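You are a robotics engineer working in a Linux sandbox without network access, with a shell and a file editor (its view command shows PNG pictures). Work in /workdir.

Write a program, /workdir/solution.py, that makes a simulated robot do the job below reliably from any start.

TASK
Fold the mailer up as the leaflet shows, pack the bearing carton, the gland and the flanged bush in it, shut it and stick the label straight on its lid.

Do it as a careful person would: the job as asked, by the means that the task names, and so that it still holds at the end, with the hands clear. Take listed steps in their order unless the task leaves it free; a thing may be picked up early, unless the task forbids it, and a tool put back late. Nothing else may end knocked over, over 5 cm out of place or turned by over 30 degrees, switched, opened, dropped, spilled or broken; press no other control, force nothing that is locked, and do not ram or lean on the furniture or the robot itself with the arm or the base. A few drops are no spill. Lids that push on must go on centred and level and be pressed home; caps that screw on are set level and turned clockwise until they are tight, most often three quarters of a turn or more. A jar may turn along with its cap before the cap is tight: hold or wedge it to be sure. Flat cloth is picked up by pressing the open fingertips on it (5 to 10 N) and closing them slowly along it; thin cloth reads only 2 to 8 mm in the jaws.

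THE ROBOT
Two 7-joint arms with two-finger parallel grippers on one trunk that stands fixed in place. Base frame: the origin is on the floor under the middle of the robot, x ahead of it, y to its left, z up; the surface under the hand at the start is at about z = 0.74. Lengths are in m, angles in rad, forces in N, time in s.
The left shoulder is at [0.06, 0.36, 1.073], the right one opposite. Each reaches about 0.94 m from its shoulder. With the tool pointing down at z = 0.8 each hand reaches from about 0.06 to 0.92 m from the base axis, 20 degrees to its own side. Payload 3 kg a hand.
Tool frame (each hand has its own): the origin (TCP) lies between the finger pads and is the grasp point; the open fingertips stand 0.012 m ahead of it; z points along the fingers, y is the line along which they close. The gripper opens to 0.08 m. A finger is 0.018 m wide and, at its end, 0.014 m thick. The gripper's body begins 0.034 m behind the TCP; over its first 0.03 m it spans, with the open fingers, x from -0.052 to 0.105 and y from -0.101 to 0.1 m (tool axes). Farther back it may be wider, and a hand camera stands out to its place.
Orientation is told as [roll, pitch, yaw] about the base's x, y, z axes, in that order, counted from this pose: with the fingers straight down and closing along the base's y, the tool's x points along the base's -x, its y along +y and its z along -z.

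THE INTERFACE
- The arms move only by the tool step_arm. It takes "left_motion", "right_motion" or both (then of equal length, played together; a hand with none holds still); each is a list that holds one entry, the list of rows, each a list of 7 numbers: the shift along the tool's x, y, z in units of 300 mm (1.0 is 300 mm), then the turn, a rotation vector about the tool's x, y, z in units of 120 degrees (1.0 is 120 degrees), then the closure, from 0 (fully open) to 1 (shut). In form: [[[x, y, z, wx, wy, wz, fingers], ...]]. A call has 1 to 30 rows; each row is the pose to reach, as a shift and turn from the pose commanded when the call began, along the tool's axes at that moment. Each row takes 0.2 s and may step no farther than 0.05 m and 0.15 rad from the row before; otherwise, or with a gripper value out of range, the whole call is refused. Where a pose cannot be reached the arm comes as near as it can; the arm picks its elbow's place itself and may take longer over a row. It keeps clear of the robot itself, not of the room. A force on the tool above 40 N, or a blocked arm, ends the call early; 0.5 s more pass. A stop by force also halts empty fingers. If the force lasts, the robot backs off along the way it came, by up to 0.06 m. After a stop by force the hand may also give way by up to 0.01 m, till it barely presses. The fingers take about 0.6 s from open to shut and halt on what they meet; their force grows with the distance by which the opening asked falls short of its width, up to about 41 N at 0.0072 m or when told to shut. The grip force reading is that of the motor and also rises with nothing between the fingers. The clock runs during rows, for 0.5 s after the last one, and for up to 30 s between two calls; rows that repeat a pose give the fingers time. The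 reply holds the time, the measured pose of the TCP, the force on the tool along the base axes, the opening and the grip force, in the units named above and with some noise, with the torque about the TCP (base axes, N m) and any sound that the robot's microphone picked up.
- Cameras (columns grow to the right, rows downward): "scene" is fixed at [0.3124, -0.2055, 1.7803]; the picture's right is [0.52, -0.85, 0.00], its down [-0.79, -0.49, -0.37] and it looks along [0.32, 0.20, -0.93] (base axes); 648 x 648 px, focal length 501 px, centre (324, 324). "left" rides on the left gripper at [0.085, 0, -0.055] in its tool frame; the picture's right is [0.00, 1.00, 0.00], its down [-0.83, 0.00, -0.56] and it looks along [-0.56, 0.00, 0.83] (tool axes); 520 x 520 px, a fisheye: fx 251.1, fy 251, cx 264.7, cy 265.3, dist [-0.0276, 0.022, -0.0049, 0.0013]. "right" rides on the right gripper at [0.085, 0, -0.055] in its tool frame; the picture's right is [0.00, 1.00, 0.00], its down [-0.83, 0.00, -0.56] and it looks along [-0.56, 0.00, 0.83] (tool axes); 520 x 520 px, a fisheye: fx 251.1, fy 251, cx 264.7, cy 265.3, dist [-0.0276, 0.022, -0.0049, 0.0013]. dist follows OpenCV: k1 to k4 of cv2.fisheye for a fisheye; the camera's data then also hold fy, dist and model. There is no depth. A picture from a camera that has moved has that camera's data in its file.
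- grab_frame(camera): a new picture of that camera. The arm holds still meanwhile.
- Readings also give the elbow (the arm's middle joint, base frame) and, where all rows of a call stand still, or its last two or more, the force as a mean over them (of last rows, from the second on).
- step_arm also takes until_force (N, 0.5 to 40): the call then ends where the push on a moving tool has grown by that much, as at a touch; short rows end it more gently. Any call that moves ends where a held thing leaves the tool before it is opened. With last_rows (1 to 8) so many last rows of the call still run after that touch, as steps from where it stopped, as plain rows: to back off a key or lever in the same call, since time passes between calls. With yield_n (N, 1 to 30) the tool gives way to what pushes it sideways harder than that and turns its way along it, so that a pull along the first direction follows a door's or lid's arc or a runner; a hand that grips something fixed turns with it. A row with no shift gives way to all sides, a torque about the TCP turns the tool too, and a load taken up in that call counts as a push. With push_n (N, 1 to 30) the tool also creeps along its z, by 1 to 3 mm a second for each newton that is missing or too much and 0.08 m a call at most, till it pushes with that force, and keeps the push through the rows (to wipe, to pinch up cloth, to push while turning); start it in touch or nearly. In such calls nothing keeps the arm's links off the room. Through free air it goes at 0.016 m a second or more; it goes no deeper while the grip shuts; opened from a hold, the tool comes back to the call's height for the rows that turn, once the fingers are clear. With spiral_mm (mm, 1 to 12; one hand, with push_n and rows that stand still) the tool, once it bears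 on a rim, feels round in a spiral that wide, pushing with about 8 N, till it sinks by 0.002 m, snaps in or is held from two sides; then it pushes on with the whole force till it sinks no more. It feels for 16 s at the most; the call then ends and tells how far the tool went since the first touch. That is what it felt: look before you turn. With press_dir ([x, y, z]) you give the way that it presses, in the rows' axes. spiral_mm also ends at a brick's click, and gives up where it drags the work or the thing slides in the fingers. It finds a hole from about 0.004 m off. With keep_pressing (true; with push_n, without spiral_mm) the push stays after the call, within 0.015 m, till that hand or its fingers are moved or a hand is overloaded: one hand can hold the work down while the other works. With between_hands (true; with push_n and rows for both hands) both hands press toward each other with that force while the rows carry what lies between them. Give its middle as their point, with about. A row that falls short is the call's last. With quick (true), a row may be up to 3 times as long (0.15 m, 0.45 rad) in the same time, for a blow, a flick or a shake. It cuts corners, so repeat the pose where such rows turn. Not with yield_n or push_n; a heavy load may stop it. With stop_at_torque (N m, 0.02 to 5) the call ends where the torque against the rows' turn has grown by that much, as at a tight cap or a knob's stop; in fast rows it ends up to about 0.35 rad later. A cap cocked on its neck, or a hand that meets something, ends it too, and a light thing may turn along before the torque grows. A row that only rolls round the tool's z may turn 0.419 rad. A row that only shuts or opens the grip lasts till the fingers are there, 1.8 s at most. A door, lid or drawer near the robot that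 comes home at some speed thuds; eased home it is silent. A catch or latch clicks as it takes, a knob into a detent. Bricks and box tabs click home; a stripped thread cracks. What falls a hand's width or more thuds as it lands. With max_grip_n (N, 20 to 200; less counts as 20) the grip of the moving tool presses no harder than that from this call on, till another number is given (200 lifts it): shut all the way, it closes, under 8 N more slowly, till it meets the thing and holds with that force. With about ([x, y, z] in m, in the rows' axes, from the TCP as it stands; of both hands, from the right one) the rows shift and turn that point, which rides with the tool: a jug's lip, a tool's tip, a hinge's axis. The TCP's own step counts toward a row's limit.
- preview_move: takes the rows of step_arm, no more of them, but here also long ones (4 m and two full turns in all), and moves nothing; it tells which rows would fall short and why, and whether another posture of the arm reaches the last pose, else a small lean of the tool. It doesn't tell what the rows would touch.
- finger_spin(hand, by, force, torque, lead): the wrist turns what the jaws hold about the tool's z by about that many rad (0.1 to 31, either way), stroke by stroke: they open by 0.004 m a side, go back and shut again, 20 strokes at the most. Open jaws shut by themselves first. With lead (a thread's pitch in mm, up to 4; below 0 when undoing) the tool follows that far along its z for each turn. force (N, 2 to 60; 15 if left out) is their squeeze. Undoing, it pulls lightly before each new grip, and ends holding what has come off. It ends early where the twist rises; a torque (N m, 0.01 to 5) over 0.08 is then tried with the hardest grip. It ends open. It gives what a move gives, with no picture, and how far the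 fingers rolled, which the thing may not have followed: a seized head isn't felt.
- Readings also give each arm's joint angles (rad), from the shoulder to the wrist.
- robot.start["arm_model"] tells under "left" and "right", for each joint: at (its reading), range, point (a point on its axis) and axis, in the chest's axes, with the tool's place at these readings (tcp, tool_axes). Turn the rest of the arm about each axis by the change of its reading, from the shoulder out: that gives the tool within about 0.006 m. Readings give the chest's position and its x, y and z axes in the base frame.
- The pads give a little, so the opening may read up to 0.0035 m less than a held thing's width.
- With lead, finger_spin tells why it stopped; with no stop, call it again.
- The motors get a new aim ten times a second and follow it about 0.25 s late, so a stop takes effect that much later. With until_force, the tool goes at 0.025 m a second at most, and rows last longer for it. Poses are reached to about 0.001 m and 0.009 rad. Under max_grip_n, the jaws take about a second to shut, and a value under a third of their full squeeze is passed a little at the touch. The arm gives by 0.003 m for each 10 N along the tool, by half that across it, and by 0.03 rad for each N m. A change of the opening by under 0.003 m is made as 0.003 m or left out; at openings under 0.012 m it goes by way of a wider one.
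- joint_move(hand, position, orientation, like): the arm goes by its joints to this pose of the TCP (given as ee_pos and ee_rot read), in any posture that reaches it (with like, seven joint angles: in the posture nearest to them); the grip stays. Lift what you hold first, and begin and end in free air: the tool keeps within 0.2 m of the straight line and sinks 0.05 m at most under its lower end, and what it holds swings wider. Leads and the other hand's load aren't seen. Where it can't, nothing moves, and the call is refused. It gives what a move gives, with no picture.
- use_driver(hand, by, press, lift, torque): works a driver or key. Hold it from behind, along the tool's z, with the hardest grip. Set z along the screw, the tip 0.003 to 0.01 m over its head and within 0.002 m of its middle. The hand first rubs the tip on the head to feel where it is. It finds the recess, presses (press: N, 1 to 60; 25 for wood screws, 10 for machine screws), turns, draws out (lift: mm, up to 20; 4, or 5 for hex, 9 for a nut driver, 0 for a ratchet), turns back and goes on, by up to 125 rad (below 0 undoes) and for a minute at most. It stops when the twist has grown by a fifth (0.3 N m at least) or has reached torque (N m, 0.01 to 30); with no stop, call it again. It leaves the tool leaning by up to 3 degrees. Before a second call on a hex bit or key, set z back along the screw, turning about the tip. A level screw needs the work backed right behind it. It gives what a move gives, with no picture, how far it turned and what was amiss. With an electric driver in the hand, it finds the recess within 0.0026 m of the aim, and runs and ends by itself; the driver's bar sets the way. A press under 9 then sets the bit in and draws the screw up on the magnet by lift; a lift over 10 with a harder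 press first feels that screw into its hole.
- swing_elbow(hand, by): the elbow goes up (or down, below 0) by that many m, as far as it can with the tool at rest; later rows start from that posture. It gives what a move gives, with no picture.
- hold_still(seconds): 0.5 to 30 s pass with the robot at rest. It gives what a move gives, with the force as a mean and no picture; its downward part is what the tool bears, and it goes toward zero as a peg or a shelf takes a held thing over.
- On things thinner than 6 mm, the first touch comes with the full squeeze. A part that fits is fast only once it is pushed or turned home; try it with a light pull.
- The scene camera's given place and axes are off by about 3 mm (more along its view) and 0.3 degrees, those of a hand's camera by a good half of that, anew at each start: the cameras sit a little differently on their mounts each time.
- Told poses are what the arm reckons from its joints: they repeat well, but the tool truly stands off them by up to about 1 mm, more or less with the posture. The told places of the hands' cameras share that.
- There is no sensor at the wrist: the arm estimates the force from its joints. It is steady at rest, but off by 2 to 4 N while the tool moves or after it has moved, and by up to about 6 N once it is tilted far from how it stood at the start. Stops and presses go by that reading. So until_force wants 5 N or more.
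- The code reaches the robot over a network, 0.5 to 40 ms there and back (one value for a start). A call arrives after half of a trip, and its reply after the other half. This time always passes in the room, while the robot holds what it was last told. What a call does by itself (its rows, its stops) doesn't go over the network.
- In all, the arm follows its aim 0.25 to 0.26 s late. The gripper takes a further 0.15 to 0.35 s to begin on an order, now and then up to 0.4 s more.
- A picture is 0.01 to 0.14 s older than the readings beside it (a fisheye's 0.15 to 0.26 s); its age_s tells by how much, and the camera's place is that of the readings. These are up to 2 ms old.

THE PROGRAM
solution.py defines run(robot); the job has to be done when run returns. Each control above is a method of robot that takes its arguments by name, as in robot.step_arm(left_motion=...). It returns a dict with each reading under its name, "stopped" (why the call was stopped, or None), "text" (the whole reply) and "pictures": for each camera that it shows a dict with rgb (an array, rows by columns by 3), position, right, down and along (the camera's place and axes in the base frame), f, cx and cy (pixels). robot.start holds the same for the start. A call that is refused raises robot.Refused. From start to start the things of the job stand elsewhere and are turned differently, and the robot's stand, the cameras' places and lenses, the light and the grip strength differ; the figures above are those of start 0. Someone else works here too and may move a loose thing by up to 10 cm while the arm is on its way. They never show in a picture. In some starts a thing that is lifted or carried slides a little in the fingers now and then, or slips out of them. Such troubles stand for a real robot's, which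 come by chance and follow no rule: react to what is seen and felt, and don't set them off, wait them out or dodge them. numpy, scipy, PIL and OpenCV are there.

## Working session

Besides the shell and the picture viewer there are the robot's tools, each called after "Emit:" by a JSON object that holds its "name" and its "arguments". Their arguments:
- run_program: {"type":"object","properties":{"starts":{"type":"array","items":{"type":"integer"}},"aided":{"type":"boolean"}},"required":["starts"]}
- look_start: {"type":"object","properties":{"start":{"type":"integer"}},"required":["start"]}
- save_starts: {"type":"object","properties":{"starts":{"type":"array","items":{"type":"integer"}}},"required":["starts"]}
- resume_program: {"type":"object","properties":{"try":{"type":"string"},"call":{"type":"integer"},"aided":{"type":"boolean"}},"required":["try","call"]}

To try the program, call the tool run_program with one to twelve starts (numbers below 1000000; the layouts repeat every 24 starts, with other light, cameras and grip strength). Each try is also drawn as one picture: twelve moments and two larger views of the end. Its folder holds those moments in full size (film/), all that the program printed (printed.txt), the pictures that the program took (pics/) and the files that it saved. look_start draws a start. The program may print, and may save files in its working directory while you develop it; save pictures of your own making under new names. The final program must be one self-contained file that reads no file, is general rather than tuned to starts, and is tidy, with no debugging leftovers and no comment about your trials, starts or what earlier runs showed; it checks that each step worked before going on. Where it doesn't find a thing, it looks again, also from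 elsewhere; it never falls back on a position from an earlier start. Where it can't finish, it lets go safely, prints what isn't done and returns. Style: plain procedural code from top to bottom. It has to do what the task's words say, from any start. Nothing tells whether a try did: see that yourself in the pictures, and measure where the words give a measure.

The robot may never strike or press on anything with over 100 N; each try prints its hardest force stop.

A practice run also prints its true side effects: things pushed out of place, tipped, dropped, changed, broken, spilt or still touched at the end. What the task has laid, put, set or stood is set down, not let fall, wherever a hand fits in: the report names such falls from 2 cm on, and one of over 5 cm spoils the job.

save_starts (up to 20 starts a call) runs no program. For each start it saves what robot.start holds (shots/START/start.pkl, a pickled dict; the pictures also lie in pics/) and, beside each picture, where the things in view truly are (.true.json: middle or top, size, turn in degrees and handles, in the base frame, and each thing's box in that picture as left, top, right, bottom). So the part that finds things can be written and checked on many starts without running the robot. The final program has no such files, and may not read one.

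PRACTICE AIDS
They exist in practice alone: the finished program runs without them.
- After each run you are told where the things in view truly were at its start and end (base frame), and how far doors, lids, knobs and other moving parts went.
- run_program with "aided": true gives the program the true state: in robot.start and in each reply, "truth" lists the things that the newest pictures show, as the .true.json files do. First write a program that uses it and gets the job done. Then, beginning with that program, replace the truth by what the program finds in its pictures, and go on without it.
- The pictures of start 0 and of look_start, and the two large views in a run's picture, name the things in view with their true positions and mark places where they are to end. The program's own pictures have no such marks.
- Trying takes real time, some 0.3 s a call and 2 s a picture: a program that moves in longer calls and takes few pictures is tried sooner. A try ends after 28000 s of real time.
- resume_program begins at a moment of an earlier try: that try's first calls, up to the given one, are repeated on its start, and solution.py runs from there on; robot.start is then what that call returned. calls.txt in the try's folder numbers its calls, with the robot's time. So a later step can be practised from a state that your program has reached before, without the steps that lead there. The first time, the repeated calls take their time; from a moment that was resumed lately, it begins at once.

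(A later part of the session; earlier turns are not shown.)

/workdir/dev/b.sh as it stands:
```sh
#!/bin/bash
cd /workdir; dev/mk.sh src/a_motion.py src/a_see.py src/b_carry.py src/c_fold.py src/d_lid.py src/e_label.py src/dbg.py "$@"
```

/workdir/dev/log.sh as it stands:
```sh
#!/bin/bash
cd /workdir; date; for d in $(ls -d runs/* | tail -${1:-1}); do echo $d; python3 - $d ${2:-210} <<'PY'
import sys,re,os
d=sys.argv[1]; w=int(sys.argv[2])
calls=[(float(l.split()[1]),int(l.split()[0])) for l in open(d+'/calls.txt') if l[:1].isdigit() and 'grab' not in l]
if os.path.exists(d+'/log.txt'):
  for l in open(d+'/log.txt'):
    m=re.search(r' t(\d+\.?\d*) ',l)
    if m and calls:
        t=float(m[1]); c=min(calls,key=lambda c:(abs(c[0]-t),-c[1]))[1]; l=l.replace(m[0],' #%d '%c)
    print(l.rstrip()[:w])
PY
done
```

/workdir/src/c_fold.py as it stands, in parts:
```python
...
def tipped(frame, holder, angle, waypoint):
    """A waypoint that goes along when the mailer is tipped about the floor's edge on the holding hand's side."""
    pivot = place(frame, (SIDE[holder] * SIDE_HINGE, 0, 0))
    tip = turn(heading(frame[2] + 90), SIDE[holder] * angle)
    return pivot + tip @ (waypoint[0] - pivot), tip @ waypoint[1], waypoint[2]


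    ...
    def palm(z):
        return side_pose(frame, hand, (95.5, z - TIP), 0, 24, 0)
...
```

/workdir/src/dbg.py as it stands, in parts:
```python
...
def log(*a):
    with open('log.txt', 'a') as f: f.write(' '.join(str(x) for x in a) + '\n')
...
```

```bash
cd /workdir; dev/log.sh 10 200 | awk '/^runs/{r=$0} r~/102_start49/' | grep -B4 -A4 -E "^STOP.*limit" | cut -c1-200; dev/log.sh 10 200 | awk '/^runs/{r=$0} r~/102_start49/' | grep -E "^edge|moved [0-9][0-9]"
```

```text
slid #61 L(-159.8 73.1 13.7) F(-1 2 -0) g0.0 R(165.7 -68.7 13.3) F(1 -1 -1) g0.0 M(1.0 2.5 1.3)
v13 lr #65 fit 0 err(-0.2 -0.3 -0.1) moved 6.1
v14 lr #69 fit 0 err(-0.4 -0.8 -0.2) moved 0.7
beside #74 L(-45.1 19.2 17.1) F(-1 -4 19) g0.0 R(76.4 -87.4 7.5) F(0 -1 -0) g79.9 M(0.2 0.4 0.1)
STOP stopped in row 12 (left hand): the force on the tool passed its limit at 40 N (the reading [] [[-0.108, 0.51, 0.646, 2.602, 0.696, -0.04, -1.792], [2.239, 0.845, -1.101, 2.606, -0.66, -0.129, 0.4
ATTEMPT raise_front_wall a move was stopped: stopped in row 12 (left hand): the force on the tool passed its limit at 40 N (the readings are from after the stop); the commanded pose is now the measure
v15 lr #82 fit 0/3 err(-0.1 -0.3 -0.1) moved 11.4
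edge 0.300 work [  0.48   0.09 -90.  ] from [  0.41    0.089 -86.672]
plan 6.0 [2]
--
swept #135 L(-62.9 -37.3 51.8) F(-2 4 1) g0.0 R(77.1 -60.0 35.7) F(3 -3 -0) g2.9 M(0.1 -1.1 0.8)
rest #136 L(-119.3 -24.0 100.7) F(1 1 -1) g0.0 R(76.9 -59.4 36.1) F(1 -1 -1) g2.9 M(0.7 0.3 -0.0) tilt1
tipped #138 L(-190.6 83.3 45.3) F(1 1 2) g0.0 R(81.7 -59.9 39.3) F(1 -1 0) g2.9 M(2.5 -0.3 0.3) tilt8
ear up #140 L(-131.0 83.9 47.1) F(-1 0 3) g0.0 R(76.6 -59.3 36.4) F(0 -2 0) g2.9 M(0.6 0.8 -0.2) tilt1
STOP stopped in row 12 (left hand): the force on the tool passed its limit at 40 N (the reading [] [[0.754, 0.6, -0.309, 2.18, 0.445, 0.417, -1.482], [2.608, -1.216, -1.963, 2.251, -1.543, 0.88, 0.07]
ATTEMPT fold_back_ear a move was stopped: stopped in row 12 (left hand): the force on the tool passed its limit at 40 N (the readings are from after the stop); the commanded pose is now the measured o
v21 l #146 fit 1/38/7/44 err(-0.6 0.4 -0.1) moved 0.8 lbe=88/94
ear held #151 L(-95.3 100.4 48.5) F(0 0 1) g2.9 R(75.9 -66.1 35.3) F(1 -1 -2) g2.9 M(-0.2 0.0 -0.0)
back up fw 78.5 bw 86.4 #153 L(-96.0 9.5 44.1) F(-3 3 0) g2.9 R(76.3 -67.4 34.3) F(3 -5 -2) g2.9 M(-0.9 -2.9 1.0)
edge 0.300 work [  0.48   0.09 -90.  ] from [ 0.579 -0.236 -8.131]
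v15 lr #82 fit 0/3 err(-0.1 -0.3 -0.1) moved 11.4
edge 0.300 work [  0.48   0.09 -90.  ] from [  0.41    0.089 -86.672]
v29 r #219 fit 195 err(19.9 -25.7 22.7) moved 121.9  VISION OFF
v30 r #219 fit 2 err(0.9 0.3 -0.4) moved 121.9
```

```bash
cd /workdir; dev/b.sh; cp src/*.py bak/c12/; cat > dev/brief.sh <<'EOF'
#!/bin/bash
cd /workdir; dev/log.sh ${1:-1} ${2:-190} | grep -E "^(Sat|Sun|Mon|runs|STOP|TROUBLE|ATTEMPT|trouble|edge|palm|label pr|parts|tipped.*tilt[0-5])|VISION OFF|moved [0-9][0-9]|thud|crack" | sed -E 's/ F\([-0-9 ]*\) g/ g/g; s/\(the readings.*//; s/; the commanded.*//; s/^(palm.*#[0-9]+) .*/\1/; s/the force on the tool passed its //' | awk '/^parts/{p=$0;next} /^runs/{if(p)print p;p=""} {print} END{if(p)print p}'
EOF
```

```text
(no output)
```

Emit:
{"name": "run_program", "arguments": {"starts": [52,53,54,55,56,57,58,59], "aided": true}}

```text
start 52: the program ran to its end; ended at 563 s after 345 calls; force stops 0; side effects: none; picture: runs/107_start52/film.png
truly, at the start (base frame, m): mailer middle [0.451, -0.084, 0.741], turned -91.0 degrees; bearing carton middle [0.571, 0.138, 0.748], turned 106.0 degrees; mailer inside top [0.455, -0.084, 0.743], turned -91.0 degrees; gland middle [0.397, 0.25, 0.748], turned 152.0 degrees; flanged bush middle [0.311, 0.153, 0.749], turned 173.0 degrees; label middle [0.534, -0.365, 0.815], turned -95.0 degrees; label feeder middle [0.576, -0.369, 0.777], turned -95.0 degrees; mailer right back ear middle [0.539, -0.207, 0.741], turned to 0.0 degrees (shut 90.0, open 0.0); mailer right inner wall middle [0.447, -0.286, 0.741], turned to 0.0 degrees (shut 90.0, open 0.0); mailer right wall top middle [0.447, -0.25, 0.741], turned to 0.0 degrees (shut 90.0, open 0.0); mailer right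 outer wall middle [0.448, -0.215, 0.741], turned to -0.0 degrees (shut 90.0, open 0.0); mailer right lid wing middle [0.631, -0.199, 0.741], turned to 0.0 degrees (shut 90.0, open 0.0); mailer back wall middle [0.543, -0.086, 0.741], turned to -0.0 degrees (shut 90.0, open 0.0); mailer right front ear middle [0.358, -0.203, 0.741], turned to -0.0 degrees (shut 90.0, open 0.0); mailer lid middle [0.633, -0.088, 0.741], turned to -0.0 degrees (shut 90.0, open 0.0); mailer tuck flap middle [0.719, -0.09, 0.741], turned to -0.0 degrees (shut 90.0, open 0.0)
truly, at the end (base frame, m): mailer middle [0.444, 0.094, 0.741], turned -87.0 degrees; label middle [0.471, 0.115, 0.807], turned 4.0 degrees; label feeder middle [0.576, -0.369, 0.777], turned -95.0 degrees; mailer left wall top middle [0.439, 0.189, 0.807], turned to 89.0 degrees (shut 90.0, open 0.0); mailer left outer wall middle [0.439, 0.193, 0.774], turned to 89.6 degrees (shut 90.0, open 0.0); mailer left lid wing middle [0.44, 0.181, 0.78], turned to 90.3 degrees (shut 90.0, open 0.0); mailer lid middle [0.444, 0.094, 0.804], turned to 91.5 degrees (shut 90.0, open 0.0); mailer back wall middle [0.502, 0.097, 0.774], turned to 90.8 degrees (shut 90.0, open 0.0); mailer tuck flap middle [0.387, 0.092, 0.773], turned to 88.1 degrees (shut 90.0, open 0.0); mailer front wall middle [0.384, 0.091, 0.774], turned to 89.4 degrees (shut 90.0, open 0.0)
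truly, parts that move: mailer right back ear turns from 90 (shut) to 0 (open) degrees: 0 at the start, 0 to 172 on the way, 89.5 at the end; mailer right inner wall turns from 90 (shut) to 0 (open) degrees: 0 at the start, 0 to 110.6 on the way, 90.9 at the end; mailer right wall top turns from 90 (shut) to 0 (open) degrees: 0 at the start, 0 to 88.5 on the way, 88.4 at the end; mailer right outer wall turns from 90 (shut) to 0 (open) degrees: -0 at the start, -0 to 90.4 on the way, 89.6 at the end; mailer right lid wing turns from 90 (shut) to 0 (open) degrees: 0 at the start, 0 to 172 on the way, 103.2 at the end; mailer back wall turns from 90 (shut) to 0 (open) degrees: -0 at the start, -0 to 91.9 on the way, 90.8 at the end; mailer right front ear turns from 90 (shut) to 0 (open) degrees: -0 at the start, -15.1 to 170.5 on the way, 89.5 at the end; mailer lid turns from 90 (shut) to 0 (open) degrees: -0 at the start, -2.1 to 91.5 on the way, 91.5 at the end
Stopped, as the label does not lie straight on the lid. Not done: sticking the label on.

start 53: the program ran to its end; ended at 594 s after 354 calls; force stops 1, the hardest at 40 N; side effects: none; picture: runs/107_start53/film.png
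truly, at the start (base frame, m): mailer middle [0.602, -0.041, 0.742], turned 98.0 degrees; bearing carton middle [0.725, 0.402, 0.748], turned 92.0 degrees; mailer inside top [0.598, -0.042, 0.743], turned 98.0 degrees; gland middle [0.616, 0.238, 0.748], turned -158.0 degrees; flanged bush middle [0.48, 0.274, 0.749], turned -9.0 degrees; label middle [0.556, -0.374, 0.815], turned -63.0 degrees; mailer left outer wall middle [0.62, -0.171, 0.742], turned to 0.1 degrees (shut 90.0, open 0.0); mailer left wall top middle [0.625, -0.206, 0.742], turned to -0.0 degrees (shut 90.0, open 0.0); mailer left back ear middle [0.53, -0.174, 0.742], turned to 0.0 degrees (shut 90.0, open 0.0); mailer left front ear middle [0.708, -0.149, 0.742], turned to 0.0 degrees (shut 90.0, open 0.0); mailer left inner wall middle [0.63, -0.241, 0.742], turned to -0.0 degrees (shut 90.0, open 0.0); mailer back wall middle [0.511, -0.054, 0.742], turned to -0.0 degrees (shut 90.0, open 0.0); mailer front wall middle [0.692, -0.028, 0.742], turned to 0.0 degrees (shut 90.0, open 0.0); label feeder middle [0.595, -0.355, 0.777], turned -63.0 degrees; mailer left lid wing middle [0.437, -0.177, 0.742], turned to 0.0 degrees (shut 90.0, open 0.0); mailer lid middle [0.422, -0.067, 0.742], turned to -0.0 degrees (shut 90.0, open 0.0)
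truly, at the end (base frame, m): mailer middle [0.527, 0.112, 0.741], turned -93.0 degrees; label middle [0.529, 0.113, 0.806], turned -93.0 degrees; label feeder middle [0.595, -0.355, 0.777], turned -63.0 degrees; mailer left wall top middle [0.532, 0.207, 0.807], turned to 89.0 degrees (shut 90.0, open 0.0); mailer left outer wall middle [0.532, 0.211, 0.774], turned to 89.6 degrees (shut 90.0, open 0.0); mailer left lid wing middle [0.532, 0.198, 0.78], turned to 92.8 degrees (shut 90.0, open 0.0); mailer lid middle [0.527, 0.112, 0.804], turned to 91.5 degrees (shut 90.0, open 0.0); mailer front wall middle [0.468, 0.115, 0.774], turned to 89.4 degrees (shut 90.0, open 0.0); mailer tuck flap middle [0.471, 0.115, 0.773], turned to 88.1 degrees (shut 90.0, open 0.0); mailer back wall middle [0.585, 0.109, 0.774], turned to 90.8 degrees (shut 90.0, open 0.0)
truly, parts that move: mailer left outer wall turns from 90 (shut) to 0 (open) degrees: 0.1 at the start, 0 to 90.4 on the way, 89.6 at the end; mailer left wall top turns from 90 (shut) to 0 (open) degrees: -0 at the start, -0 to 89.1 on the way, 89 at the end; mailer left back ear turns from 90 (shut) to 0 (open) degrees: 0 at the start, 0 to 172 on the way, 89.5 at the end; mailer left front ear turns from 90 (shut) to 0 (open) degrees: 0 at the start, -1 to 167.7 on the way, 89.5 at the end; mailer left inner wall turns from 90 (shut) to 0 (open) degrees: -0 at the start, -0 to 107.9 on the way, 90.4 at the end; mailer back wall turns from 90 (shut) to 0 (open) degrees: -0 at the start, -0 to 91.4 on the way, 90.8 at the end; mailer front wall turns from 90 (shut) to 0 (open) degrees: 0 at the start, 0 to 141.3 on the way, 89.4 at the end; mailer left lid wing turns from 90 (shut) to 0 (open) degrees: 0 at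 the start, -0.4 to 172 on the way, 92.8 at the end
Backing off, as a move was stopped: stopped in row 12 (right hand): the force on the tool passed its limit at 40 N (the readings are from after the stop); the commanded pose is now the measured one.
The mailer is folded, packed, shut and labelled.

start 54: the program ran to its end; ended at 556 s after 338 calls; force stops 1, the hardest at 68 N; side effects: none; picture: runs/107_start54/film.png
truly, at the start (base frame, m): mailer middle [0.609, -0.037, 0.741], turned -23.0 degrees; bearing carton middle [0.514, 0.452, 0.748], turned -117.0 degrees; mailer inside top [0.611, -0.033, 0.743], turned -23.0 degrees; gland middle [0.642, 0.343, 0.748], turned -142.0 degrees; flanged bush middle [0.501, 0.258, 0.749], turned -94.0 degrees; label middle [0.665, -0.33, 0.815], turned -58.0 degrees; label feeder middle [0.702, -0.307, 0.777], turned -58.0 degrees; mailer right front ear middle [0.686, -0.167, 0.741], turned to -0.0 degrees (shut 90.0, open 0.0); mailer front wall middle [0.574, -0.121, 0.741], turned to 0.0 degrees (shut 90.0, open 0.0); mailer right outer wall middle [0.73, -0.088, 0.741], turned to -0.0 degrees (shut 90.0, open 0.0); mailer right wall top middle [0.763, -0.102, 0.741], turned to 0.0 degrees (shut 90.0, open 0.0); mailer right inner wall middle [0.795, -0.116, 0.741], turned to 0.0 degrees (shut 90.0, open 0.0); mailer left front ear middle [0.462, -0.073, 0.741], turned to -0.0 degrees (shut 90.0, open 0.0); mailer left lid wing middle [0.577, 0.174, 0.741], turned to 0.0 degrees (shut 90.0, open 0.0); mailer right back ear middle [0.756, -0.001, 0.741], turned to 0.0 degrees (shut 90.0, open 0.0); mailer back wall middle [0.645, 0.047, 0.741], turned to -0.0 degrees (shut 90.0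, open 0.0)
truly, at the end (base frame, m): mailer middle [0.513, 0.119, 0.741], turned -91.0 degrees; label middle [0.518, 0.133, 0.806], turned -1.0 degrees; mailer left wall top middle [0.514, 0.214, 0.807], turned to 89.2 degrees (shut 90.0, open 0.0); mailer left outer wall middle [0.514, 0.218, 0.774], turned to 89.6 degrees (shut 90.0, open 0.0); mailer left lid wing middle [0.515, 0.206, 0.78], turned to 90.8 degrees (shut 90.0, open 0.0); mailer left inner wall middle [0.514, 0.21, 0.775], turned to 90.2 degrees (shut 90.0, open 0.0); label feeder middle [0.702, -0.307, 0.777], turned -58.0 degrees; mailer lid middle [0.513, 0.119, 0.804], turned to 91.2 degrees (shut 90.0, open 0.0); mailer front wall middle [0.453, 0.12, 0.774], turned to 89.3 degrees (shut 90.0, open 0.0); mailer tuck flap middle [0.456, 0.12, 0.773], turned to 88.4 degrees (shut 90.0, open 0.0); mailer back wall middle [0.571, 0.118, 0.774], turned to 91.0 degrees (shut 90.0, open 0.0); mailer right wall top middle [0.511, 0.024, 0.807], turned to 88.9 degrees (shut 90.0, open 0.0)
truly, parts that move: mailer right front ear turns from 90 (shut) to 0 (open) degrees: -0 at the start, -17.4 to 169.7 on the way, 89.5 at the end; mailer front wall turns from 90 (shut) to 0 (open) degrees: 0 at the start, 0 to 143.2 on the way, 89.3 at the end; mailer right outer wall turns from 90 (shut) to 0 (open) degrees: -0 at the start, -0.2 to 90.4 on the way, 89.6 at the end; mailer right wall top turns from 90 (shut) to 0 (open) degrees: 0 at the start, 0 to 89 on the way, 88.9 at the end; mailer right inner wall turns from 90 (shut) to 0 (open) degrees: 0 at the start, 0 to 108.2 on the way, 90.5 at the end; mailer left front ear turns from 90 (shut) to 0 (open) degrees: -0 at the start, -4.7 to 167.6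 on the way, 89.5 at the end; mailer left lid wing turns from 90 (shut) to 0 (open) degrees: 0 at the start, -1.5 to 172 on the way, 90.8 at the end; mailer right back ear turns from 90 (shut) to 0 (open) degrees: 0 at the start, 0 to 172 on the way, 89.5 at the end
Stopped, as a move was stopped: stopped in row 4 (right hand): the force on the tool passed its limit at 68 N (the readings are from after the stop); the commanded pose is now the measured one. Not done: sticking the label on.

start 55: the program ran to its end; ended at 529 s after 323 calls; force stops 1, the hardest at 40 N; side effects: none; picture: runs/107_start55/film.png
truly, at the start (base frame, m): mailer middle [0.478, 0.029, 0.741], turned -155.0 degrees; bearing carton middle [0.515, 0.269, 0.748], turned 4.0 degrees; mailer inside top [0.48, 0.025, 0.743], turned -155.0 degrees; gland middle [0.583, 0.348, 0.748], turned -145.0 degrees; flanged bush middle [0.41, 0.2, 0.749], turned 53.0 degrees; label middle [0.452, -0.41, 0.815], turned -89.0 degrees; mailer lid middle [0.554, -0.136, 0.741], turned to -0.0 degrees (shut 90.0, open 0.0); mailer back wall middle [0.517, -0.054, 0.741], turned to -0.0 degrees (shut 90.0, open 0.0); mailer right lid wing middle [0.454, -0.183, 0.741], turned to 0.0 degrees (shut 90.0, open 0.0); mailer tuck flap middle [0.59, -0.214, 0.741], turned to -0.0 degrees (shut 90.0, open 0.0); mailer left lid wing middle [0.655, -0.09, 0.741], turned to 0.0 degrees (shut 90.0, open 0.0); mailer right back ear middle [0.406, -0.104, 0.741], turned to 0.0 degrees (shut 90.0, open 0.0); mailer left back ear middle [0.626, -0.002, 0.741], turned to 0.0 degrees (shut 90.0, open 0.0); mailer right outer wall middle [0.359, -0.026, 0.741], turned to -0.0 degrees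 (shut 90.0, open 0.0); mailer left outer wall middle [0.597, 0.084, 0.741], turned to -0.0 degrees (shut 90.0, open 0.0); mailer right wall top middle [0.327, -0.041, 0.741], turned to -0.0 degrees (shut 90.0, open 0.0)
truly, at the end (base frame, m): mailer middle [0.489, 0.092, 0.741], turned -93.0 degrees; label middle [0.491, 0.09, 0.807], turned -93.0 degrees; mailer lid middle [0.489, 0.092, 0.804], turned to 91.2 degrees (shut 90.0, open 0.0); mailer front wall middle [0.429, 0.095, 0.774], turned to 89.3 degrees (shut 90.0, open 0.0); mailer tuck flap middle [0.432, 0.095, 0.773], turned to 88.4 degrees (shut 90.0, open 0.0); mailer right wall top middle [0.483, -0.003, 0.807], turned to 89.7 degrees (shut 90.0, open 0.0); mailer right lid wing middle [0.485, 0.01, 0.781], turned to 103.2 degrees (shut 90.0, open 0.0); mailer left wall top middle [0.494, 0.187, 0.807], turned to 89.6 degrees (shut 90.0, open 0.0); mailer right inner wall middle [0.483, 0.001, 0.775], turned to 89.7 degrees (shut 90.0, open 0.0); mailer back wall middle [0.547, 0.088, 0.774], turned to 91.1 degrees (shut 90.0, open 0.0); mailer right outer wall middle [0.483, -0.007, 0.774], turned to 89.6 degrees (shut 90.0, open 0.0); mailer left lid wing middle [0.494, 0.178, 0.78], turned to 92.4 degrees (shut 90.0, open 0.0); mailer left inner wall middle [0.494, 0.183, 0.775], turned to 89.8 degrees (shut 90.0, open 0.0); mailer left outer wall middle [0.494, 0.19, 0.774], turned to 89.6 degrees (shut 90.0, open 0.0)
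truly, parts that move: mailer lid turns from 90 (shut) to 0 (open) degrees: -0 at the start, -2 to 91.2 on the way, 91.2 at the end; mailer back wall turns from 90 (shut) to 0 (open) degrees: -0 at the start, -0 to 91.2 on the way, 91.1 at the end; mailer right lid wing turns from 90 (shut) to 0 (open) degrees: 0 at the start, 0 to 172 on the way, 103.2 at the end; mailer tuck flap turns from 90 (shut) to 0 (open) degrees: -0 at the start, -0 to 108.5 on the way, 88.4 at the end; mailer left lid wing turns from 90 (shut) to 0 (open) degrees: 0 at the start, -0.3 to 172 on the way, 92.4 at the end; mailer right back ear turns from 90 (shut) to 0 (open) degrees: 0 at the start, 0 to 172 on the way, 89.5 at the end; mailer left back ear turns from 90 (shut) to 0 (open) degrees: 0 at the start, 0 to 172 on the way, 89.5 at the end; mailer right outer wall turns from 90 (shut) to 0 (open) degrees: -0 at the start, -0 to 90.4 on the way, 89.6 at the end
Backing off, as a move was stopped: stopped in row 12 (left hand): the force on the tool passed its limit at 40 N (the readings are from after the stop); the commanded pose is now the measured one.
Stopped, as a move was stopped: out of reach. Not done: sticking the label on.

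start 56: the program ran to its end; ended at 562 s after 343 calls; force stops 0; side effects: none; picture: runs/107_start56/film.png
truly, at the start (base frame, m): mailer middle [0.374, -0.058, 0.741], turned -84.0 degrees; bearing carton middle [0.39, 0.258, 0.748], turned -103.0 degrees; mailer inside top [0.378, -0.058, 0.743], turned -84.0 degrees; gland middle [0.359, 0.349, 0.748], turned -136.0 degrees; flanged bush middle [0.485, 0.229, 0.749], turned -106.0 degrees; label middle [0.595, -0.417, 0.815], turned -64.0 degrees; leaflet middle [0.868, -0.099, 0.873], turned -94.0 degrees; mailer right lid wing middle [0.567, -0.148, 0.741], turned to 0.0 degrees (shut 90.0, open 0.0); mailer tuck flap middle [0.64, -0.028, 0.741], turned to -0.0 degrees (shut 90.0, open 0.0); mailer lid middle [0.554, -0.038, 0.741], turned to -0.0 degrees (shut 90.0, open 0.0); label feeder middle [0.633, -0.398, 0.777], turned -64.0 degrees; mailer right back ear middle [0.477, -0.168, 0.741], turned to 0.0 degrees (shut 90.0, open 0.0); mailer left lid wing middle [0.543, 0.073, 0.741], turned to 0.0 degrees (shut 90.0, open 0.0); mailer left back ear middle [0.45, 0.073, 0.741], turned to 0.0 degrees (shut 90.0, open 0.0); mailer back wall middle [0.465, -0.048, 0.741], turned to -0.0 degrees (shut 90.0, open 0.0); mailer left inner wall middle [0.351, 0.143, 0.741], turned to 0.0 degrees (shut 90.0, open 0.0)
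truly, at the end (base frame, m): label middle [0.468, 0.106, 0.806], turned 1.0 degrees; label feeder middle [0.633, -0.398, 0.777], turned -64.0 degrees; mailer left wall top middle [0.456, 0.187, 0.807], turned to 90.0 degrees (shut 90.0, open 0.0); mailer left outer wall middle [0.456, 0.19, 0.774], turned to 89.6 degrees (shut 90.0, open 0.0); mailer left lid wing middle [0.457, 0.179, 0.78], turned to 90.0 degrees (shut 90.0, open 0.0); mailer left inner wall middle [0.456, 0.183, 0.775], turned to 89.4 degrees (shut 90.0, open 0.0); mailer lid middle [0.458, 0.092, 0.804], turned to 91.5 degrees (shut 90.0, open 0.0); mailer back wall middle [0.516, 0.093, 0.774], turned to 90.8 degrees (shut 90.0, open 0.0); mailer tuck flap middle [0.401, 0.091, 0.773], turned to 88.1 degrees (shut 90.0, open 0.0); mailer front wall middle [0.398, 0.091, 0.774], turned to 89.4 degrees (shut 90.0, open 0.0)
truly, parts that move: mailer right lid wing turns from 90 (shut) to 0 (open) degrees: 0 at the start, 0 to 172 on the way, 103.2 at the end; mailer tuck flap turns from 90 (shut) to 0 (open) degrees: -0 at the start, -0 to 109.5 on the way, 88.1 at the end; mailer lid turns from 90 (shut) to 0 (open) degrees: -0 at the start, -2.5 to 91.5 on the way, 91.5 at the end; mailer right back ear turns from 90 (shut) to 0 (open) degrees: 0 at the start, 0 to 172 on the way, 89.5 at the end; mailer left lid wing turns from 90 (shut) to 0 (open) degrees: 0 at the start, 0 to 170.9 on the way, 90 at the end; mailer left back ear turns from 90 (shut) to 0 (open) degrees: 0 at the start, 0 to 172 on the way, 89.5 at the end; mailer back wall turns from 90 (shut) to 0 (open) degrees: -0 at the start, -0 to 91.2 on the way, 90.8 at the end; mailer left inner wall turns from 90 (shut) to 0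 (open) degrees: 0 at the start, 0 to 108.2 on the way, 89.4 at the end
Stopped, as the label does not lie straight on the lid. Not done: sticking the label on.

start 57: the program ran to its end; ended at 157 s after 101 calls; force stops 2, the hardest at 40 N; side effects: none; picture: runs/107_start57/film.png
truly, at the start (base frame, m): mailer middle [0.34, -0.046, 0.741], turned -76.0 degrees; bearing carton middle [0.287, 0.299, 0.748], turned -15.0 degrees; mailer inside top [0.344, -0.045, 0.743], turned -76.0 degrees; gland middle [0.597, 0.372, 0.748], turned -167.0 degrees; flanged bush middle [0.483, 0.295, 0.749], turned 106.0 degrees; label middle [0.374, -0.368, 0.815], turned -79.0 degrees; leaflet middle [0.807, -0.084, 0.873], turned -85.0 degrees; mailer right lid wing middle [0.544, -0.109, 0.741], turned to 0.0 degrees (shut 90.0, open 0.0); mailer tuck flap middle [0.6, 0.02, 0.741], turned to -0.0 degrees (shut 90.0, open 0.0); mailer lid middle [0.516, -0.001, 0.741], turned to -0.0 degrees (shut 90.0, open 0.0); mailer right back ear middle [0.457, -0.141, 0.741], turned to 0.0 degrees (shut 90.0, open 0.0); mailer back wall middle [0.429, -0.023, 0.741], turned to -0.0 degrees (shut 90.0, open 0.0); mailer right outer wall middle [0.372, -0.173, 0.741], turned to -0.0 degrees (shut 90.0, open 0.0); mailer right wall top middle [0.381, -0.208, 0.741], turned to 0.0 degrees (shut 90.0, open 0.0); mailer right inner wall middle [0.39, -0.242, 0.741], turned to 0.0 degrees (shut 90.0, open 0.0); mailer left lid wing middle [0.489, 0.106, 0.741], turned to 0.0 degrees (shut 90.0, open 0.0)
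truly, at the end (base frame, m): mailer middle [0.468, 0.214, 0.742], turned -91.0 degrees; bearing carton middle [0.36, 0.539, 0.748], turned 31.0 degrees; mailer inside top [0.472, 0.214, 0.743], turned -91.0 degrees; gland middle [0.639, 0.44, 0.748], turned -142.0 degrees; flanged bush middle [0.582, 0.521, 0.749], turned 122.0 degrees; label middle [0.374, -0.368, 0.815], turned -79.0 degrees; label feeder middle [0.417, -0.36, 0.777], turned -79.0 degrees; mailer left inner wall middle [0.473, 0.416, 0.742], turned to 0.0 degrees (shut 90.0, open 0.0); mailer left front ear middle [0.402, 0.337, 0.771], turned to -3.1 degrees (shut 90.0, open 0.0); mailer left wall top middle [0.472, 0.381, 0.742], turned to -0.0 degrees (shut 90.0, open 0.0); mailer left outer wall middle [0.471, 0.345, 0.742], turned to 0.2 degrees (shut 90.0, open 0.0); mailer left back ear middle [0.561, 0.333, 0.742], turned to 0.4 degrees (shut 90.0, open 0.0); mailer front wall middle [0.4, 0.216, 0.772], turned to 73.1 degrees (shut 90.0, open 0.0); mailer left lid wing middle [0.653, 0.321, 0.742], turned to 0.3 degrees (shut 90.0, open 0.0); mailer back wall middle [0.56, 0.212, 0.741], turned to -0.0 degrees (shut 90.0, open 0.0); mailer lid middle [0.649, 0.209, 0.742], turned to 0.0 degrees (shut 90.0, open 0.0)
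truly, parts that move: mailer right lid wing turns from 90 (shut) to 0 (open) degrees: 0 at the start, 0 to 0 on the way, 0 at the end; mailer tuck flap turns from 90 (shut) to 0 (open) degrees: -0 at the start, -0 to -0 on the way, -0 at the end; mailer lid turns from 90 (shut) to 0 (open) degrees: -0 at the start, -0 to -0 on the way, 0 at the end; mailer right back ear turns from 90 (shut) to 0 (open) degrees: 0 at the start, 0 to 0.7 on the way, 0.2 at the end; mailer back wall turns from 90 (shut) to 0 (open) degrees: -0 at the start, -0 to 0.5 on the way, -0 at the end; mailer right outer wall turns from 90 (shut) to 0 (open) degrees: -0 at the start, -0 to 0.6 on the way, 0 at the end; mailer right wall top turns from 90 (shut) to 0 (open) degrees: 0 at the start, 0 to 0 on the way, -0 at the end; mailer right inner wall turns from 90 (shut) to 0 (open) degrees: 0 at the start, 0 to 0 on the way, -0 at the end
Stopped, as a move was stopped: out of reach. Not done: folding the mailer up, packing the parts, shutting the lid, sticking the label on.

start 58: the program ran to its end; ended at 167 s after 102 calls; force stops 0; side effects: none; picture: runs/107_start58/film.png
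truly, at the start (base frame, m): mailer middle [0.598, 0.052, 0.741], turned 69.0 degrees; bearing carton middle [0.684, 0.399, 0.748], turned 123.0 degrees; mailer inside top [0.595, 0.053, 0.743], turned 69.0 degrees; gland middle [0.498, 0.497, 0.748], turned 115.0 degrees; flanged bush middle [0.555, 0.431, 0.749], turned 17.0 degrees; label middle [0.513, -0.318, 0.815], turned -64.0 degrees; mailer right lid wing middle [0.467, 0.22, 0.741], turned to 0.0 degrees (shut 90.0, open 0.0); mailer left lid wing middle [0.389, 0.012, 0.741], turned to 0.0 degrees (shut 90.0, open 0.0); mailer left back ear middle [0.471, -0.03, 0.741], turned to 0.0 degrees (shut 90.0, open 0.0); mailer left wall top middle [0.539, -0.105, 0.741], turned to 0.0 degrees (shut 90.0, open 0.0); mailer left outer wall middle [0.552, -0.071, 0.741], turned to -0.0 degrees (shut 90.0, open 0.0); mailer right back ear middle [0.557, 0.197, 0.741], turned to 0.0 degrees (shut 90.0, open 0.0); mailer left inner wall middle [0.527, -0.138, 0.741], turned to 0.0 degrees (shut 90.0, open 0.0); mailer lid middle [0.428, 0.115, 0.741], turned to -0.0 degrees (shut 90.0, open 0.0); mailer back wall middle [0.512, 0.084, 0.741], turned to -0.0 degrees (shut 90.0, open 0.0); mailer tuck flap middle [0.348, 0.146, 0.741], turned to -0.0 degrees (shut 90.0, open 0.0)
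truly, at the end (base frame, m): mailer middle [0.526, 0.154, 0.742], turned -92.0 degrees; bearing carton middle [0.684, 0.399, 0.748], turned 123.0 degrees; mailer inside top [0.53, 0.154, 0.743], turned -92.0 degrees; gland middle [0.5, 0.56, 0.748], turned 114.0 degrees; flanged bush middle [0.602, 0.481, 0.749], turned 28.0 degrees; label middle [0.513, -0.318, 0.815], turned -64.0 degrees; label feeder middle [0.552, -0.299, 0.777], turned -64.0 degrees; mailer left inner wall middle [0.533, 0.356, 0.742], turned to -0.0 degrees (shut 90.0, open 0.0); mailer left front ear middle [0.461, 0.277, 0.771], turned to -1.0 degrees (shut 90.0, open 0.0); mailer left wall top middle [0.532, 0.32, 0.742], turned to -0.0 degrees (shut 90.0, open 0.0); mailer left outer wall middle [0.53, 0.285, 0.742], turned to 0.0 degrees (shut 90.0, open 0.0); mailer left back ear middle [0.62, 0.272, 0.742], turned to 0.1 degrees (shut 90.0, open 0.0); mailer front wall middle [0.457, 0.156, 0.772], turned to 72.5 degrees (shut 90.0, open 0.0); mailer left lid wing middle [0.712, 0.259, 0.742], turned to 0.0 degrees (shut 90.0, open 0.0); mailer back wall middle [0.618, 0.151, 0.741], turned to 0.0 degrees (shut 90.0, open 0.0); mailer lid middle [0.707, 0.148, 0.742], turned to 0.0 degrees (shut 90.0, open 0.0)
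truly, parts that move: mailer right lid wing turns from 90 (shut) to 0 (open) degrees: 0 at the start, 0 to 0.3 on the way, 0.2 at the end; mailer left lid wing turns from 90 (shut) to 0 (open) degrees: 0 at the start, -1.4 to 0.2 on the way, 0 at the end; mailer left back ear turns from 90 (shut) to 0 (open) degrees: 0 at the start, 0 to 0.5 on the way, 0.1 at the end; mailer left wall top turns from 90 (shut) to 0 (open) degrees: 0 at the start, -0.1 to 0 on the way, -0 at the end; mailer left outer wall turns from 90 (shut) to 0 (open) degrees: -0 at the start, -0 to 0.5 on the way, 0 at the end; mailer right back ear turns from 90 (shut) to 0 (open) degrees: 0 at the start, 0 to 1.1 on the way, 1.1 at the end; mailer left inner wall turns from 90 (shut) to 0 (open) degrees: 0 at the start, -0.1 to 0 on the way, -0 at the end; mailer lid turns from 90 (shut) to 0 (open) degrees: -0 at the start, -0 to 0.5 on the way, 0 at the end
Stopped, as a move was stopped: out of reach. Not done: folding the mailer up, packing the parts, shutting the lid, sticking the label on.

start 59: the program ran to its end; ended at 539 s after 328 calls; force stops 1, the hardest at 40 N; side effects: none; picture: runs/107_start59/film.png
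truly, at the start (base frame, m): mailer middle [0.63, 0.079, 0.741], turned -158.0 degrees; bearing carton middle [0.641, 0.389, 0.748], turned 103.0 degrees; mailer inside top [0.631, 0.076, 0.743], turned -158.0 degrees; gland middle [0.74, 0.455, 0.748], turned -9.0 degrees; flanged bush middle [0.472, 0.231, 0.749], turned -69.0 degrees; label middle [0.754, -0.337, 0.815], turned -115.0 degrees; mailer right lid wing middle [0.594, -0.131, 0.741], turned to 0.0 degrees (shut 90.0, open 0.0); mailer front wall middle [0.596, 0.164, 0.741], turned to 0.0 degrees (shut 90.0, open 0.0); mailer right back ear middle [0.551, -0.049, 0.741], turned to 0.0 degrees (shut 90.0, open 0.0); mailer left front ear middle [0.709, 0.208, 0.741], turned to -0.0 degrees (shut 90.0, open 0.0); mailer lid middle [0.697, -0.089, 0.741], turned to -0.0 degrees (shut 90.0, open 0.0); mailer tuck flap middle [0.729, -0.169, 0.741], turned to -0.0 degrees (shut 90.0, open 0.0); mailer right front ear middle [0.484, 0.118, 0.741], turned to -0.0 degrees (shut 90.0, open 0.0); mailer back wall middle [0.664, -0.006, 0.741], turned to -0.0 degrees (shut 90.0, open 0.0); mailer right outer wall middle [0.508, 0.031, 0.741], turned to -0.0 degrees (shut 90.0, open 0.0); mailer right wall top middle [0.475, 0.017, 0.741], turned to 0.0 degrees (shut 90.0, open 0.0)
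truly, at the end (base frame, m): mailer middle [0.525, 0.092, 0.741], turned -92.0 degrees; label middle [0.771, -0.347, 0.815], turned -114.0 degrees; mailer left wall top middle [0.528, 0.187, 0.807], turned to 89.1 degrees (shut 90.0, open 0.0); mailer left outer wall middle [0.528, 0.191, 0.774], turned to 89.6 degrees (shut 90.0, open 0.0); mailer left inner wall middle [0.528, 0.184, 0.775], turned to 90.3 degrees (shut 90.0, open 0.0); mailer left lid wing middle [0.529, 0.179, 0.78], turned to 90.7 degrees (shut 90.0, open 0.0); label feeder middle [0.793, -0.355, 0.777], turned -115.0 degrees; mailer lid middle [0.526, 0.092, 0.804], turned to 91.5 degrees (shut 90.0, open 0.0); mailer front wall middle [0.466, 0.094, 0.774], turned to 89.4 degrees (shut 90.0, open 0.0); mailer tuck flap middle [0.469, 0.094, 0.773], turned to 88.1 degrees (shut 90.0, open 0.0); mailer back wall middle [0.584, 0.09, 0.774], turned to 90.8 degrees (shut 90.0, open 0.0)
truly, parts that move: mailer right lid wing turns from 90 (shut) to 0 (open) degrees: 0 at the start, 0 to 172 on the way, 103.2 at the end; mailer front wall turns from 90 (shut) to 0 (open) degrees: 0 at the start, 0 to 141.3 on the way, 89.4 at the end; mailer right back ear turns from 90 (shut) to 0 (open) degrees: 0 at the start, 0 to 172 on the way, 89.5 at the end; mailer left front ear turns from 90 (shut) to 0 (open) degrees: -0 at the start, -1.1 to 167.7 on the way, 89.5 at the end; mailer lid turns from 90 (shut) to 0 (open) degrees: -0 at the start, -2.2 to 91.5 on the way, 91.5 at the end; mailer tuck flap turns from 90 (shut) to 0 (open) degrees: -0 at the start, -0 to 111.2 on the way, 88.1 at the end; mailer right front ear turns from 90 (shut) to 0 (open) degrees: -0 at the start, -12.7 to 170.9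 on the way, 89.5 at the end; mailer back wall turns from 90 (shut) to 0 (open) degrees: -0 at the start, -0 to 91.2 on the way, 90.8 at the end
Backing off, as a move was stopped: stopped in row 12 (left hand): the force on the tool passed its limit at 40 N (the readings are from after the stop); the commanded pose is now the measured one.
Stopped, as the label does not lie straight on the lid. Not done: sticking the label on.
```

```bash
cd /workdir; dev/brief.sh 8 170
```

```text
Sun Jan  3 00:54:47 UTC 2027
runs/107_start52
edge 0.252 work [  0.465   0.09  -90.   ] from [ 4.510e-01 -8.400e-02 -9.121e+01]
palm [89.6 89.1 90.3 tabX 90.9 z 0.7] fw 86.7 bw 90.0 #158
palm [89.6 88.5 90.8 tabX 90.8 z 0.7] fw 88.5 bw 90.6 #188
v40 r #327 fit 265 err(-0.4 18.4 -0.0) moved 32.0 lw=95/90 rw=95/103 VISION OFF
v41 r #327 fit 1 err(-0.7 0.8 0.1) moved 32.0 lid=87/92 lw=95/90 rw=95/103
label pressed #341 g79.6 ([-19.4, 28.4, 67.0], 91.2, 2, [0.806, 0.809]) 91.5
TROUBLE the label does not lie straight on the lid
trouble #341 L(-332.9 53.0 241.3) g79.6 R(-0.5 50.7 201.6) g79.6 M(0.8 0.4 -0.0)
parts [('b', 0, -5, 11, 0), ('g', -52, -30, 11, 0), ('f', 49, -25, 12, 0)]
runs/107_start53
edge 0.402 work [  0.52   0.11 -90.  ] from [ 6.0300e-01 -4.1000e-02  9.8088e+01]
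STOP stopped in row 12 (right hand): limit at 40 N (the readin [] [[0.67, 0.316, -0.182, 2.552, 0.838, 0.286, -1.885], [0.138, 0.969, 0.5
ATTEMPT fold_back_ear a move was stopped: stopped in row 12 (right hand): limit at 40 N 
palm [89.6 89.1 90.2 tabX 90.8 z 0.7] fw 87.0 bw 89.4 #175
palm [89.6 89.0 90.3 tabX 90.8 z 0.7] fw 88.5 bw 90.6 #205
STOP stopped in row 4 (left hand): the held thing left the tool
label pressed #351 g79.9 ([-0.9, 2.1, 66.0], -0.1, 2, [0.804, 0.808]) 91.5
parts [('b', -2, -5, 11, 0), ('g', -53, -28, 11, 0), ('f', 50, -28, 12, 0)]
runs/107_start54
edge 0.400 work [  0.515   0.12  -90.   ] from [  0.609  -0.037 -22.841]
STOP stopped in row 4 (left hand): the held thing left the tool
v17 l #88 fit 1/90 err(-0.3 -0.2 0.0) moved 22.8 fw=91/74
palm [89.6 89.3 90.1 tabX 90.9 z 0.6] fw 87.3 bw 90.0 #166
palm [89.6 89.0 90.4 tabX 90.9 z 0.7] fw 88.5 bw 90.6 #196
v29 r #210 fit 99 err(9.6 -14.0 9.6) moved 85.5  VISION OFF
v30 r #210 fit 2 err(0.5 -0.3 -0.1) moved 85.5
STOP stopped in row 4 (left hand): the held thing left the tool
STOP stopped in row 4 (right hand): limit at 68 N (the reading [] [[-0.105, -0.236, -0.061, 2.583, -0.019, 0.796, -0.152], [0.979, 0.674,
TROUBLE a move was stopped: stopped in row 4 (right hand): limit at 68 N 
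trouble #333 L(-307.8 -31.9 242.0) g80.0 R(-1.5 2.1 88.4) g0.3 M(-1.7 3.0 -0.0)
parts [('b', 0, -7, 11, 0), ('g', -49, -31, 11, 0), ('f', 51, -28, 12, 0)]
runs/107_start55
edge 0.302 work [  0.48   0.09 -90.  ] from [ 4.78000e-01  2.90000e-02 -1.55097e+02]
STOP stopped in row 12 (left hand): limit at 40 N (the reading [] [[0.677, 0.597, -0.239, 2.169, 0.337, 0.408, -1.403], [0.251, 0.538, 0.
ATTEMPT fold_back_ear a move was stopped: stopped in row 12 (left hand): limit at 40 N 
palm [89.6 89.7 89.7 tabX 90.9 z 0.6] fw 86.9 bw 88.9 #158
palm [89.6 89.8 89.6 tabX 90.9 z 0.6] fw 88.5 bw 90.0 #188
v27 r #202 fit 1 err(0.5 0.2 0.2) moved 11.5
STOP out of reach ['ar as the arm can: row 4 (row 4: joint 5, 6 at its end (1 is at the shoulder); short by 0.003 m and 0.07 rad)'] [[1.084, -0.686, -1.225, 2.532, -0.768
TROUBLE a move was stopped: out of reach
trouble #320 L(-338.1 -25.9 242.7) g80.1 R(0.2 -20.6 119.3) g0.0 M(-1.2 3.1 0.0)
STOP out of reach ['ar as the arm can: row 7 (row 7: joint 5, 6 at its end (1 is at the shoulder); short by 0.014 m and 0.017 rad)'] [[1.084, -0.686, -1.225, 2.532, -0.76
STOP out of reach ['ar as the arm can: row 1 (row 1: joint 5, 6 at its end (1 is at the shoulder); short by 0.033 m and 0.017 rad)'] [[1.07, -0.696, -1.197, 2.522, -0.756
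parts [('b', -1, -7, 11, 0), ('g', -50, -30, 11, 0), ('f', 50, -26, 12, 0)]
runs/107_start56
edge 0.254 work [  0.47   0.09 -90.  ] from [ 3.7500e-01 -5.9000e-02 -8.3494e+01]
palm [89.6 90.2 89.2 tabX 90.9 z 0.5] fw 86.6 bw 89.4 #155
palm [89.6 89.3 90.1 tabX 90.9 z 0.6] fw 88.5 bw 90.6 #185
v40 r #325 fit 213 err(-0.0 15.0 -0.0) moved 23.7 lw=95/90 rw=95/103 VISION OFF
v41 r #325 fit 1 err(-1.2 0.9 0.2) moved 23.7 lw=95/90 rw=95/103
label pressed #339 g80.0 ([-14.0, 10.8, 66.0], 90.0, 2, [0.805, 0.808]) 91.5
TROUBLE the label does not lie straight on the lid
trouble #339 L(-337.1 28.5 242.0) g80.0 R(-1.2 49.5 202.1) g80.0 M(0.6 -0.4 -0.0)
parts [('b', 0, -6, 11, 0), ('g', -50, -32, 11, 0), ('f', 50, -27, 12, 0)]
runs/107_start57
edge 0.202 work [  0.46   0.22 -90.  ] from [ 3.4100e-01 -4.5000e-02 -7.5946e+01]
STOP stopped in row 3 (right hand): limit at 40 N (the reading [] [[-0.295, -0.377, 0.199, 2.738, 0.103, 0.777, -0.185], [0.422, 0.33, 0.
STOP stopped in row 8 (right hand): limit at 40 N (the reading [] [[-0.295, -0.377, 0.199, 2.738, 0.103, 0.777, -0.185], [0.562, 0.504, 0
STOP out of reach ['ar as the arm can: row 1 (row 1: the arm would meet the other arm; short by 0.004 m and 0.0 rad)'] [[-0.08, 0.182, 0.347, 2.817, 0.745, 0.15, -2.046],
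TROUBLE a move was stopped: out of reach
trouble #96 L(-76.3 -58.6 52.7) g2.9 R(77.1 -58.2 156.0) g29.9 M(2.2 0.7 0.2)
runs/107_start58
edge 0.402 work [  0.52   0.16 -90.  ] from [5.9900e-01 5.2000e-02 6.9352e+01]
v11 lr #51 fit 0 err(-0.2 -0.1 0.0) moved 17.1
STOP out of reach ['ar as the arm can: row 1 (row 1: the arm would meet the other arm; short by 0.01 m and 0.0 rad)'] [[0.93, 0.337, -0.522, 2.574, 1.035, 0.375, -2.131],
TROUBLE a move was stopped: out of reach
trouble #97 L(-76.7 -59.7 53.2) g2.9 R(76.3 -59.1 151.8) g29.9 M(2.1 -0.2 -0.1)
runs/107_start59
edge 0.402 work [  0.52   0.09 -90.  ] from [ 6.31000e-01  7.90000e-02 -1.58102e+02]
STOP stopped in row 12 (left hand): limit at 40 N (the reading [] [[0.717, 0.684, -0.319, 2.019, 0.426, 0.499, -1.484], [0.283, 0.569, 0.
ATTEMPT fold_back_ear a move was stopped: stopped in row 12 (left hand): limit at 40 N 
palm [89.6 89.2 90.2 tabX 90.9 z 0.6] fw 87.6 bw 90.6 #147
palm [89.6 89.1 90.3 tabX 90.9 z 0.7] fw 88.5 bw 90.6 #177
STOP stopped in row 5 (left hand): the held thing left the tool
STOP stopped in row 1 (left hand): the held thing left the tool
label pressed #324 g79.7 ([431.3, 259.3, 75.0], -22.2, 0, [0.815, 0.815]) 91.5
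TROUBLE the label does not lie straight on the lid
trouble #324 L(-335.5 -54.1 242.4) g79.7 R(0.7 48.0 201.9) g79.7 M(0.8 0.6 -0.1)
parts [('b', 0, -6, 11, 0), ('g', -51, -29, 11, 0), ('f', 50, -26, 12, 0)]
```

```bash
cd /workdir; dev/log.sh 8 160 | awk '/^runs/{print;on=0} /1 left/{on=1} on' | grep -E "^runs|label|share|^v.. r" | cut -c1-150; python3 - <<'EOF'
from PIL import Image
import glob
ims=[]
for s in (52,54,56,59):
    for t in ('taken','laid'):
        ims.append(Image.open('runs/107_start%d/label_%s.png'%(s,t)).resize((390,390)))
W=Image.new('RGB',(390*4,780))
for i,m in enumerate(ims): W.paste(m,(390*(i//2),390*(i%2)))
W.save('dev/m.png')
EOF
```

```text
runs/107_start52
v37 label 1.00 [  0.535  -0.365 -94.988] err(-0.4 0.9 0.0)
share 0.04464286
label taken #301 g0.6 ([462.1, 82.0, 143.0], -5.0, 70, [0.845, 0.921]) 91.2
v39 r #305 fit 1 err(1.0 -1.4 0.2) moved 1.4 lw=95/90 rw=95/103
label laid #317 g60.2 ([2.6, -42.2, 95.0], 0.3, 48, [0.805, 0.865]) 91.2
v40 r #327 fit 265 err(-0.4 18.4 -0.0) moved 32.0 lw=95/90 rw=95/103 VISION OFF
v41 r #327 fit 1 err(-0.7 0.8 0.1) moved 32.0 lid=87/92 lw=95/90 rw=95/103
v42 r #337 fit 1 err(-0.8 -0.4 0.0) moved 0.9 lid=86/92 lw=95/90 rw=95/103
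label pressed #341 g79.6 ([-19.4, 28.4, 67.0], 91.2, 2, [0.806, 0.809]) 91.5
TROUBLE the label does not lie straight on the lid
runs/107_start53
v39 label 1.00 [  0.558  -0.373 -64.022] err(-0.4 2.0 -1.0)
share 0.042857144
label taken #321 g0.5 ([474.1, 72.9, 140.0], 28.8, 70, [0.842, 0.918]) 91.1
v41 r #325 fit 1 err(-0.7 -0.4 0.2) moved 1.3 lid=87/91 rw=95/103
label laid #337 g60.5 ([-0.2, 1.7, 66.0], -0.1, 2, [0.804, 0.808]) 91.3
v42 r #347 fit 1 err(-1.0 -0.6 -0.0) moved 2.8 lid=86/92 rw=95/103
label pressed #351 g79.9 ([-0.9, 2.1, 66.0], -0.1, 2, [0.804, 0.808]) 91.5
runs/107_start54
v41 label 1.00 [  0.666  -0.329 -58.616] err(-0.7 1.3 -0.6)
share 0.043401226
label taken #314 g0.6 ([442.7, 168.6, 142.0], 31.3, 70, [0.844, 0.919]) 90.3
v43 r #318 fit 1 err(1.4 -2.9 0.1) moved 0.7 lw=95/91 rw=95/103
label laid #330 g60.5 ([2.0, -45.0, 96.0], -3.5, 49, [0.806, 0.867]) 90.3
runs/107_start55
v37 label 1.00 [  0.454  -0.409 -88.584] err(-0.6 1.6 0.4)
share 0.042857144
label taken #301 g0.3 ([500.9, 12.1, 142.0], 5.2, 70, [0.845, 0.92]) 90.7
v39 r #305 fit 1 err(1.0 0.1 0.1) moved 0.3 rw=95/103
label laid #317 g60.2 ([1.8, 2.4, 67.0], 0.3, 4, [0.804, 0.809]) 91.2
runs/107_start56
v37 label 1.00 [  0.597  -0.417 -63.617] err(0.5 1.4 0.4)
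share 0.042857144
label taken #299 g0.3 ([501.2, 127.9, 143.0], 25.6, 70, [0.845, 0.92]) 91.2
v39 r #303 fit 1 err(1.4 -0.5 -0.1) moved 1.3 lw=95/90 rw=95/103
label laid #315 g60.3 ([2.1, -43.0, 96.0], -3.2, 50, [0.805, 0.866]) 91.2
v40 r #325 fit 213 err(-0.0 15.0 -0.0) moved 23.7 lw=95/90 rw=95/103 VISION OFF
v41 r #325 fit 1 err(-1.2 0.9 0.2) moved 23.7 lw=95/90 rw=95/103
v42 r #335 fit 1 err(-0.6 0.4 0.0) moved 1.1 lid=86/92 lw=95/90 rw=95/103
label pressed #339 g80.0 ([-14.0, 10.8, 66.0], 90.0, 2, [0.805, 0.808]) 91.5
TROUBLE the label does not lie straight on the lid
runs/107_start57
runs/107_start58
runs/107_start59
v35 label 1.00 [   0.755   -0.337 -114.814] err(-0.6 0.9 0.2)
share 0.603125
label taken #294 g0.0 ([431.1, 259.5, 75.0], -22.3, 0, [0.815, 0.815]) 91.2
v37 r #298 fit 1 err(0.1 -0.6 0.1) moved 1.2 lw=95/91 rw=95/103
label laid #310 g60.0 ([430.9, 260.1, 75.0], -22.2, 0, [0.815, 0.815]) 91.2
v38 r #320 fit 1 err(-0.8 -0.6 0.1) moved 2.3 lid=86/92 lw=95/91 rw=95/103
label pressed #324 g79.7 ([431.3, 259.3, 75.0], -22.2, 0, [0.815, 0.815]) 91.5
TROUBLE the label does not lie straight on the lid
```

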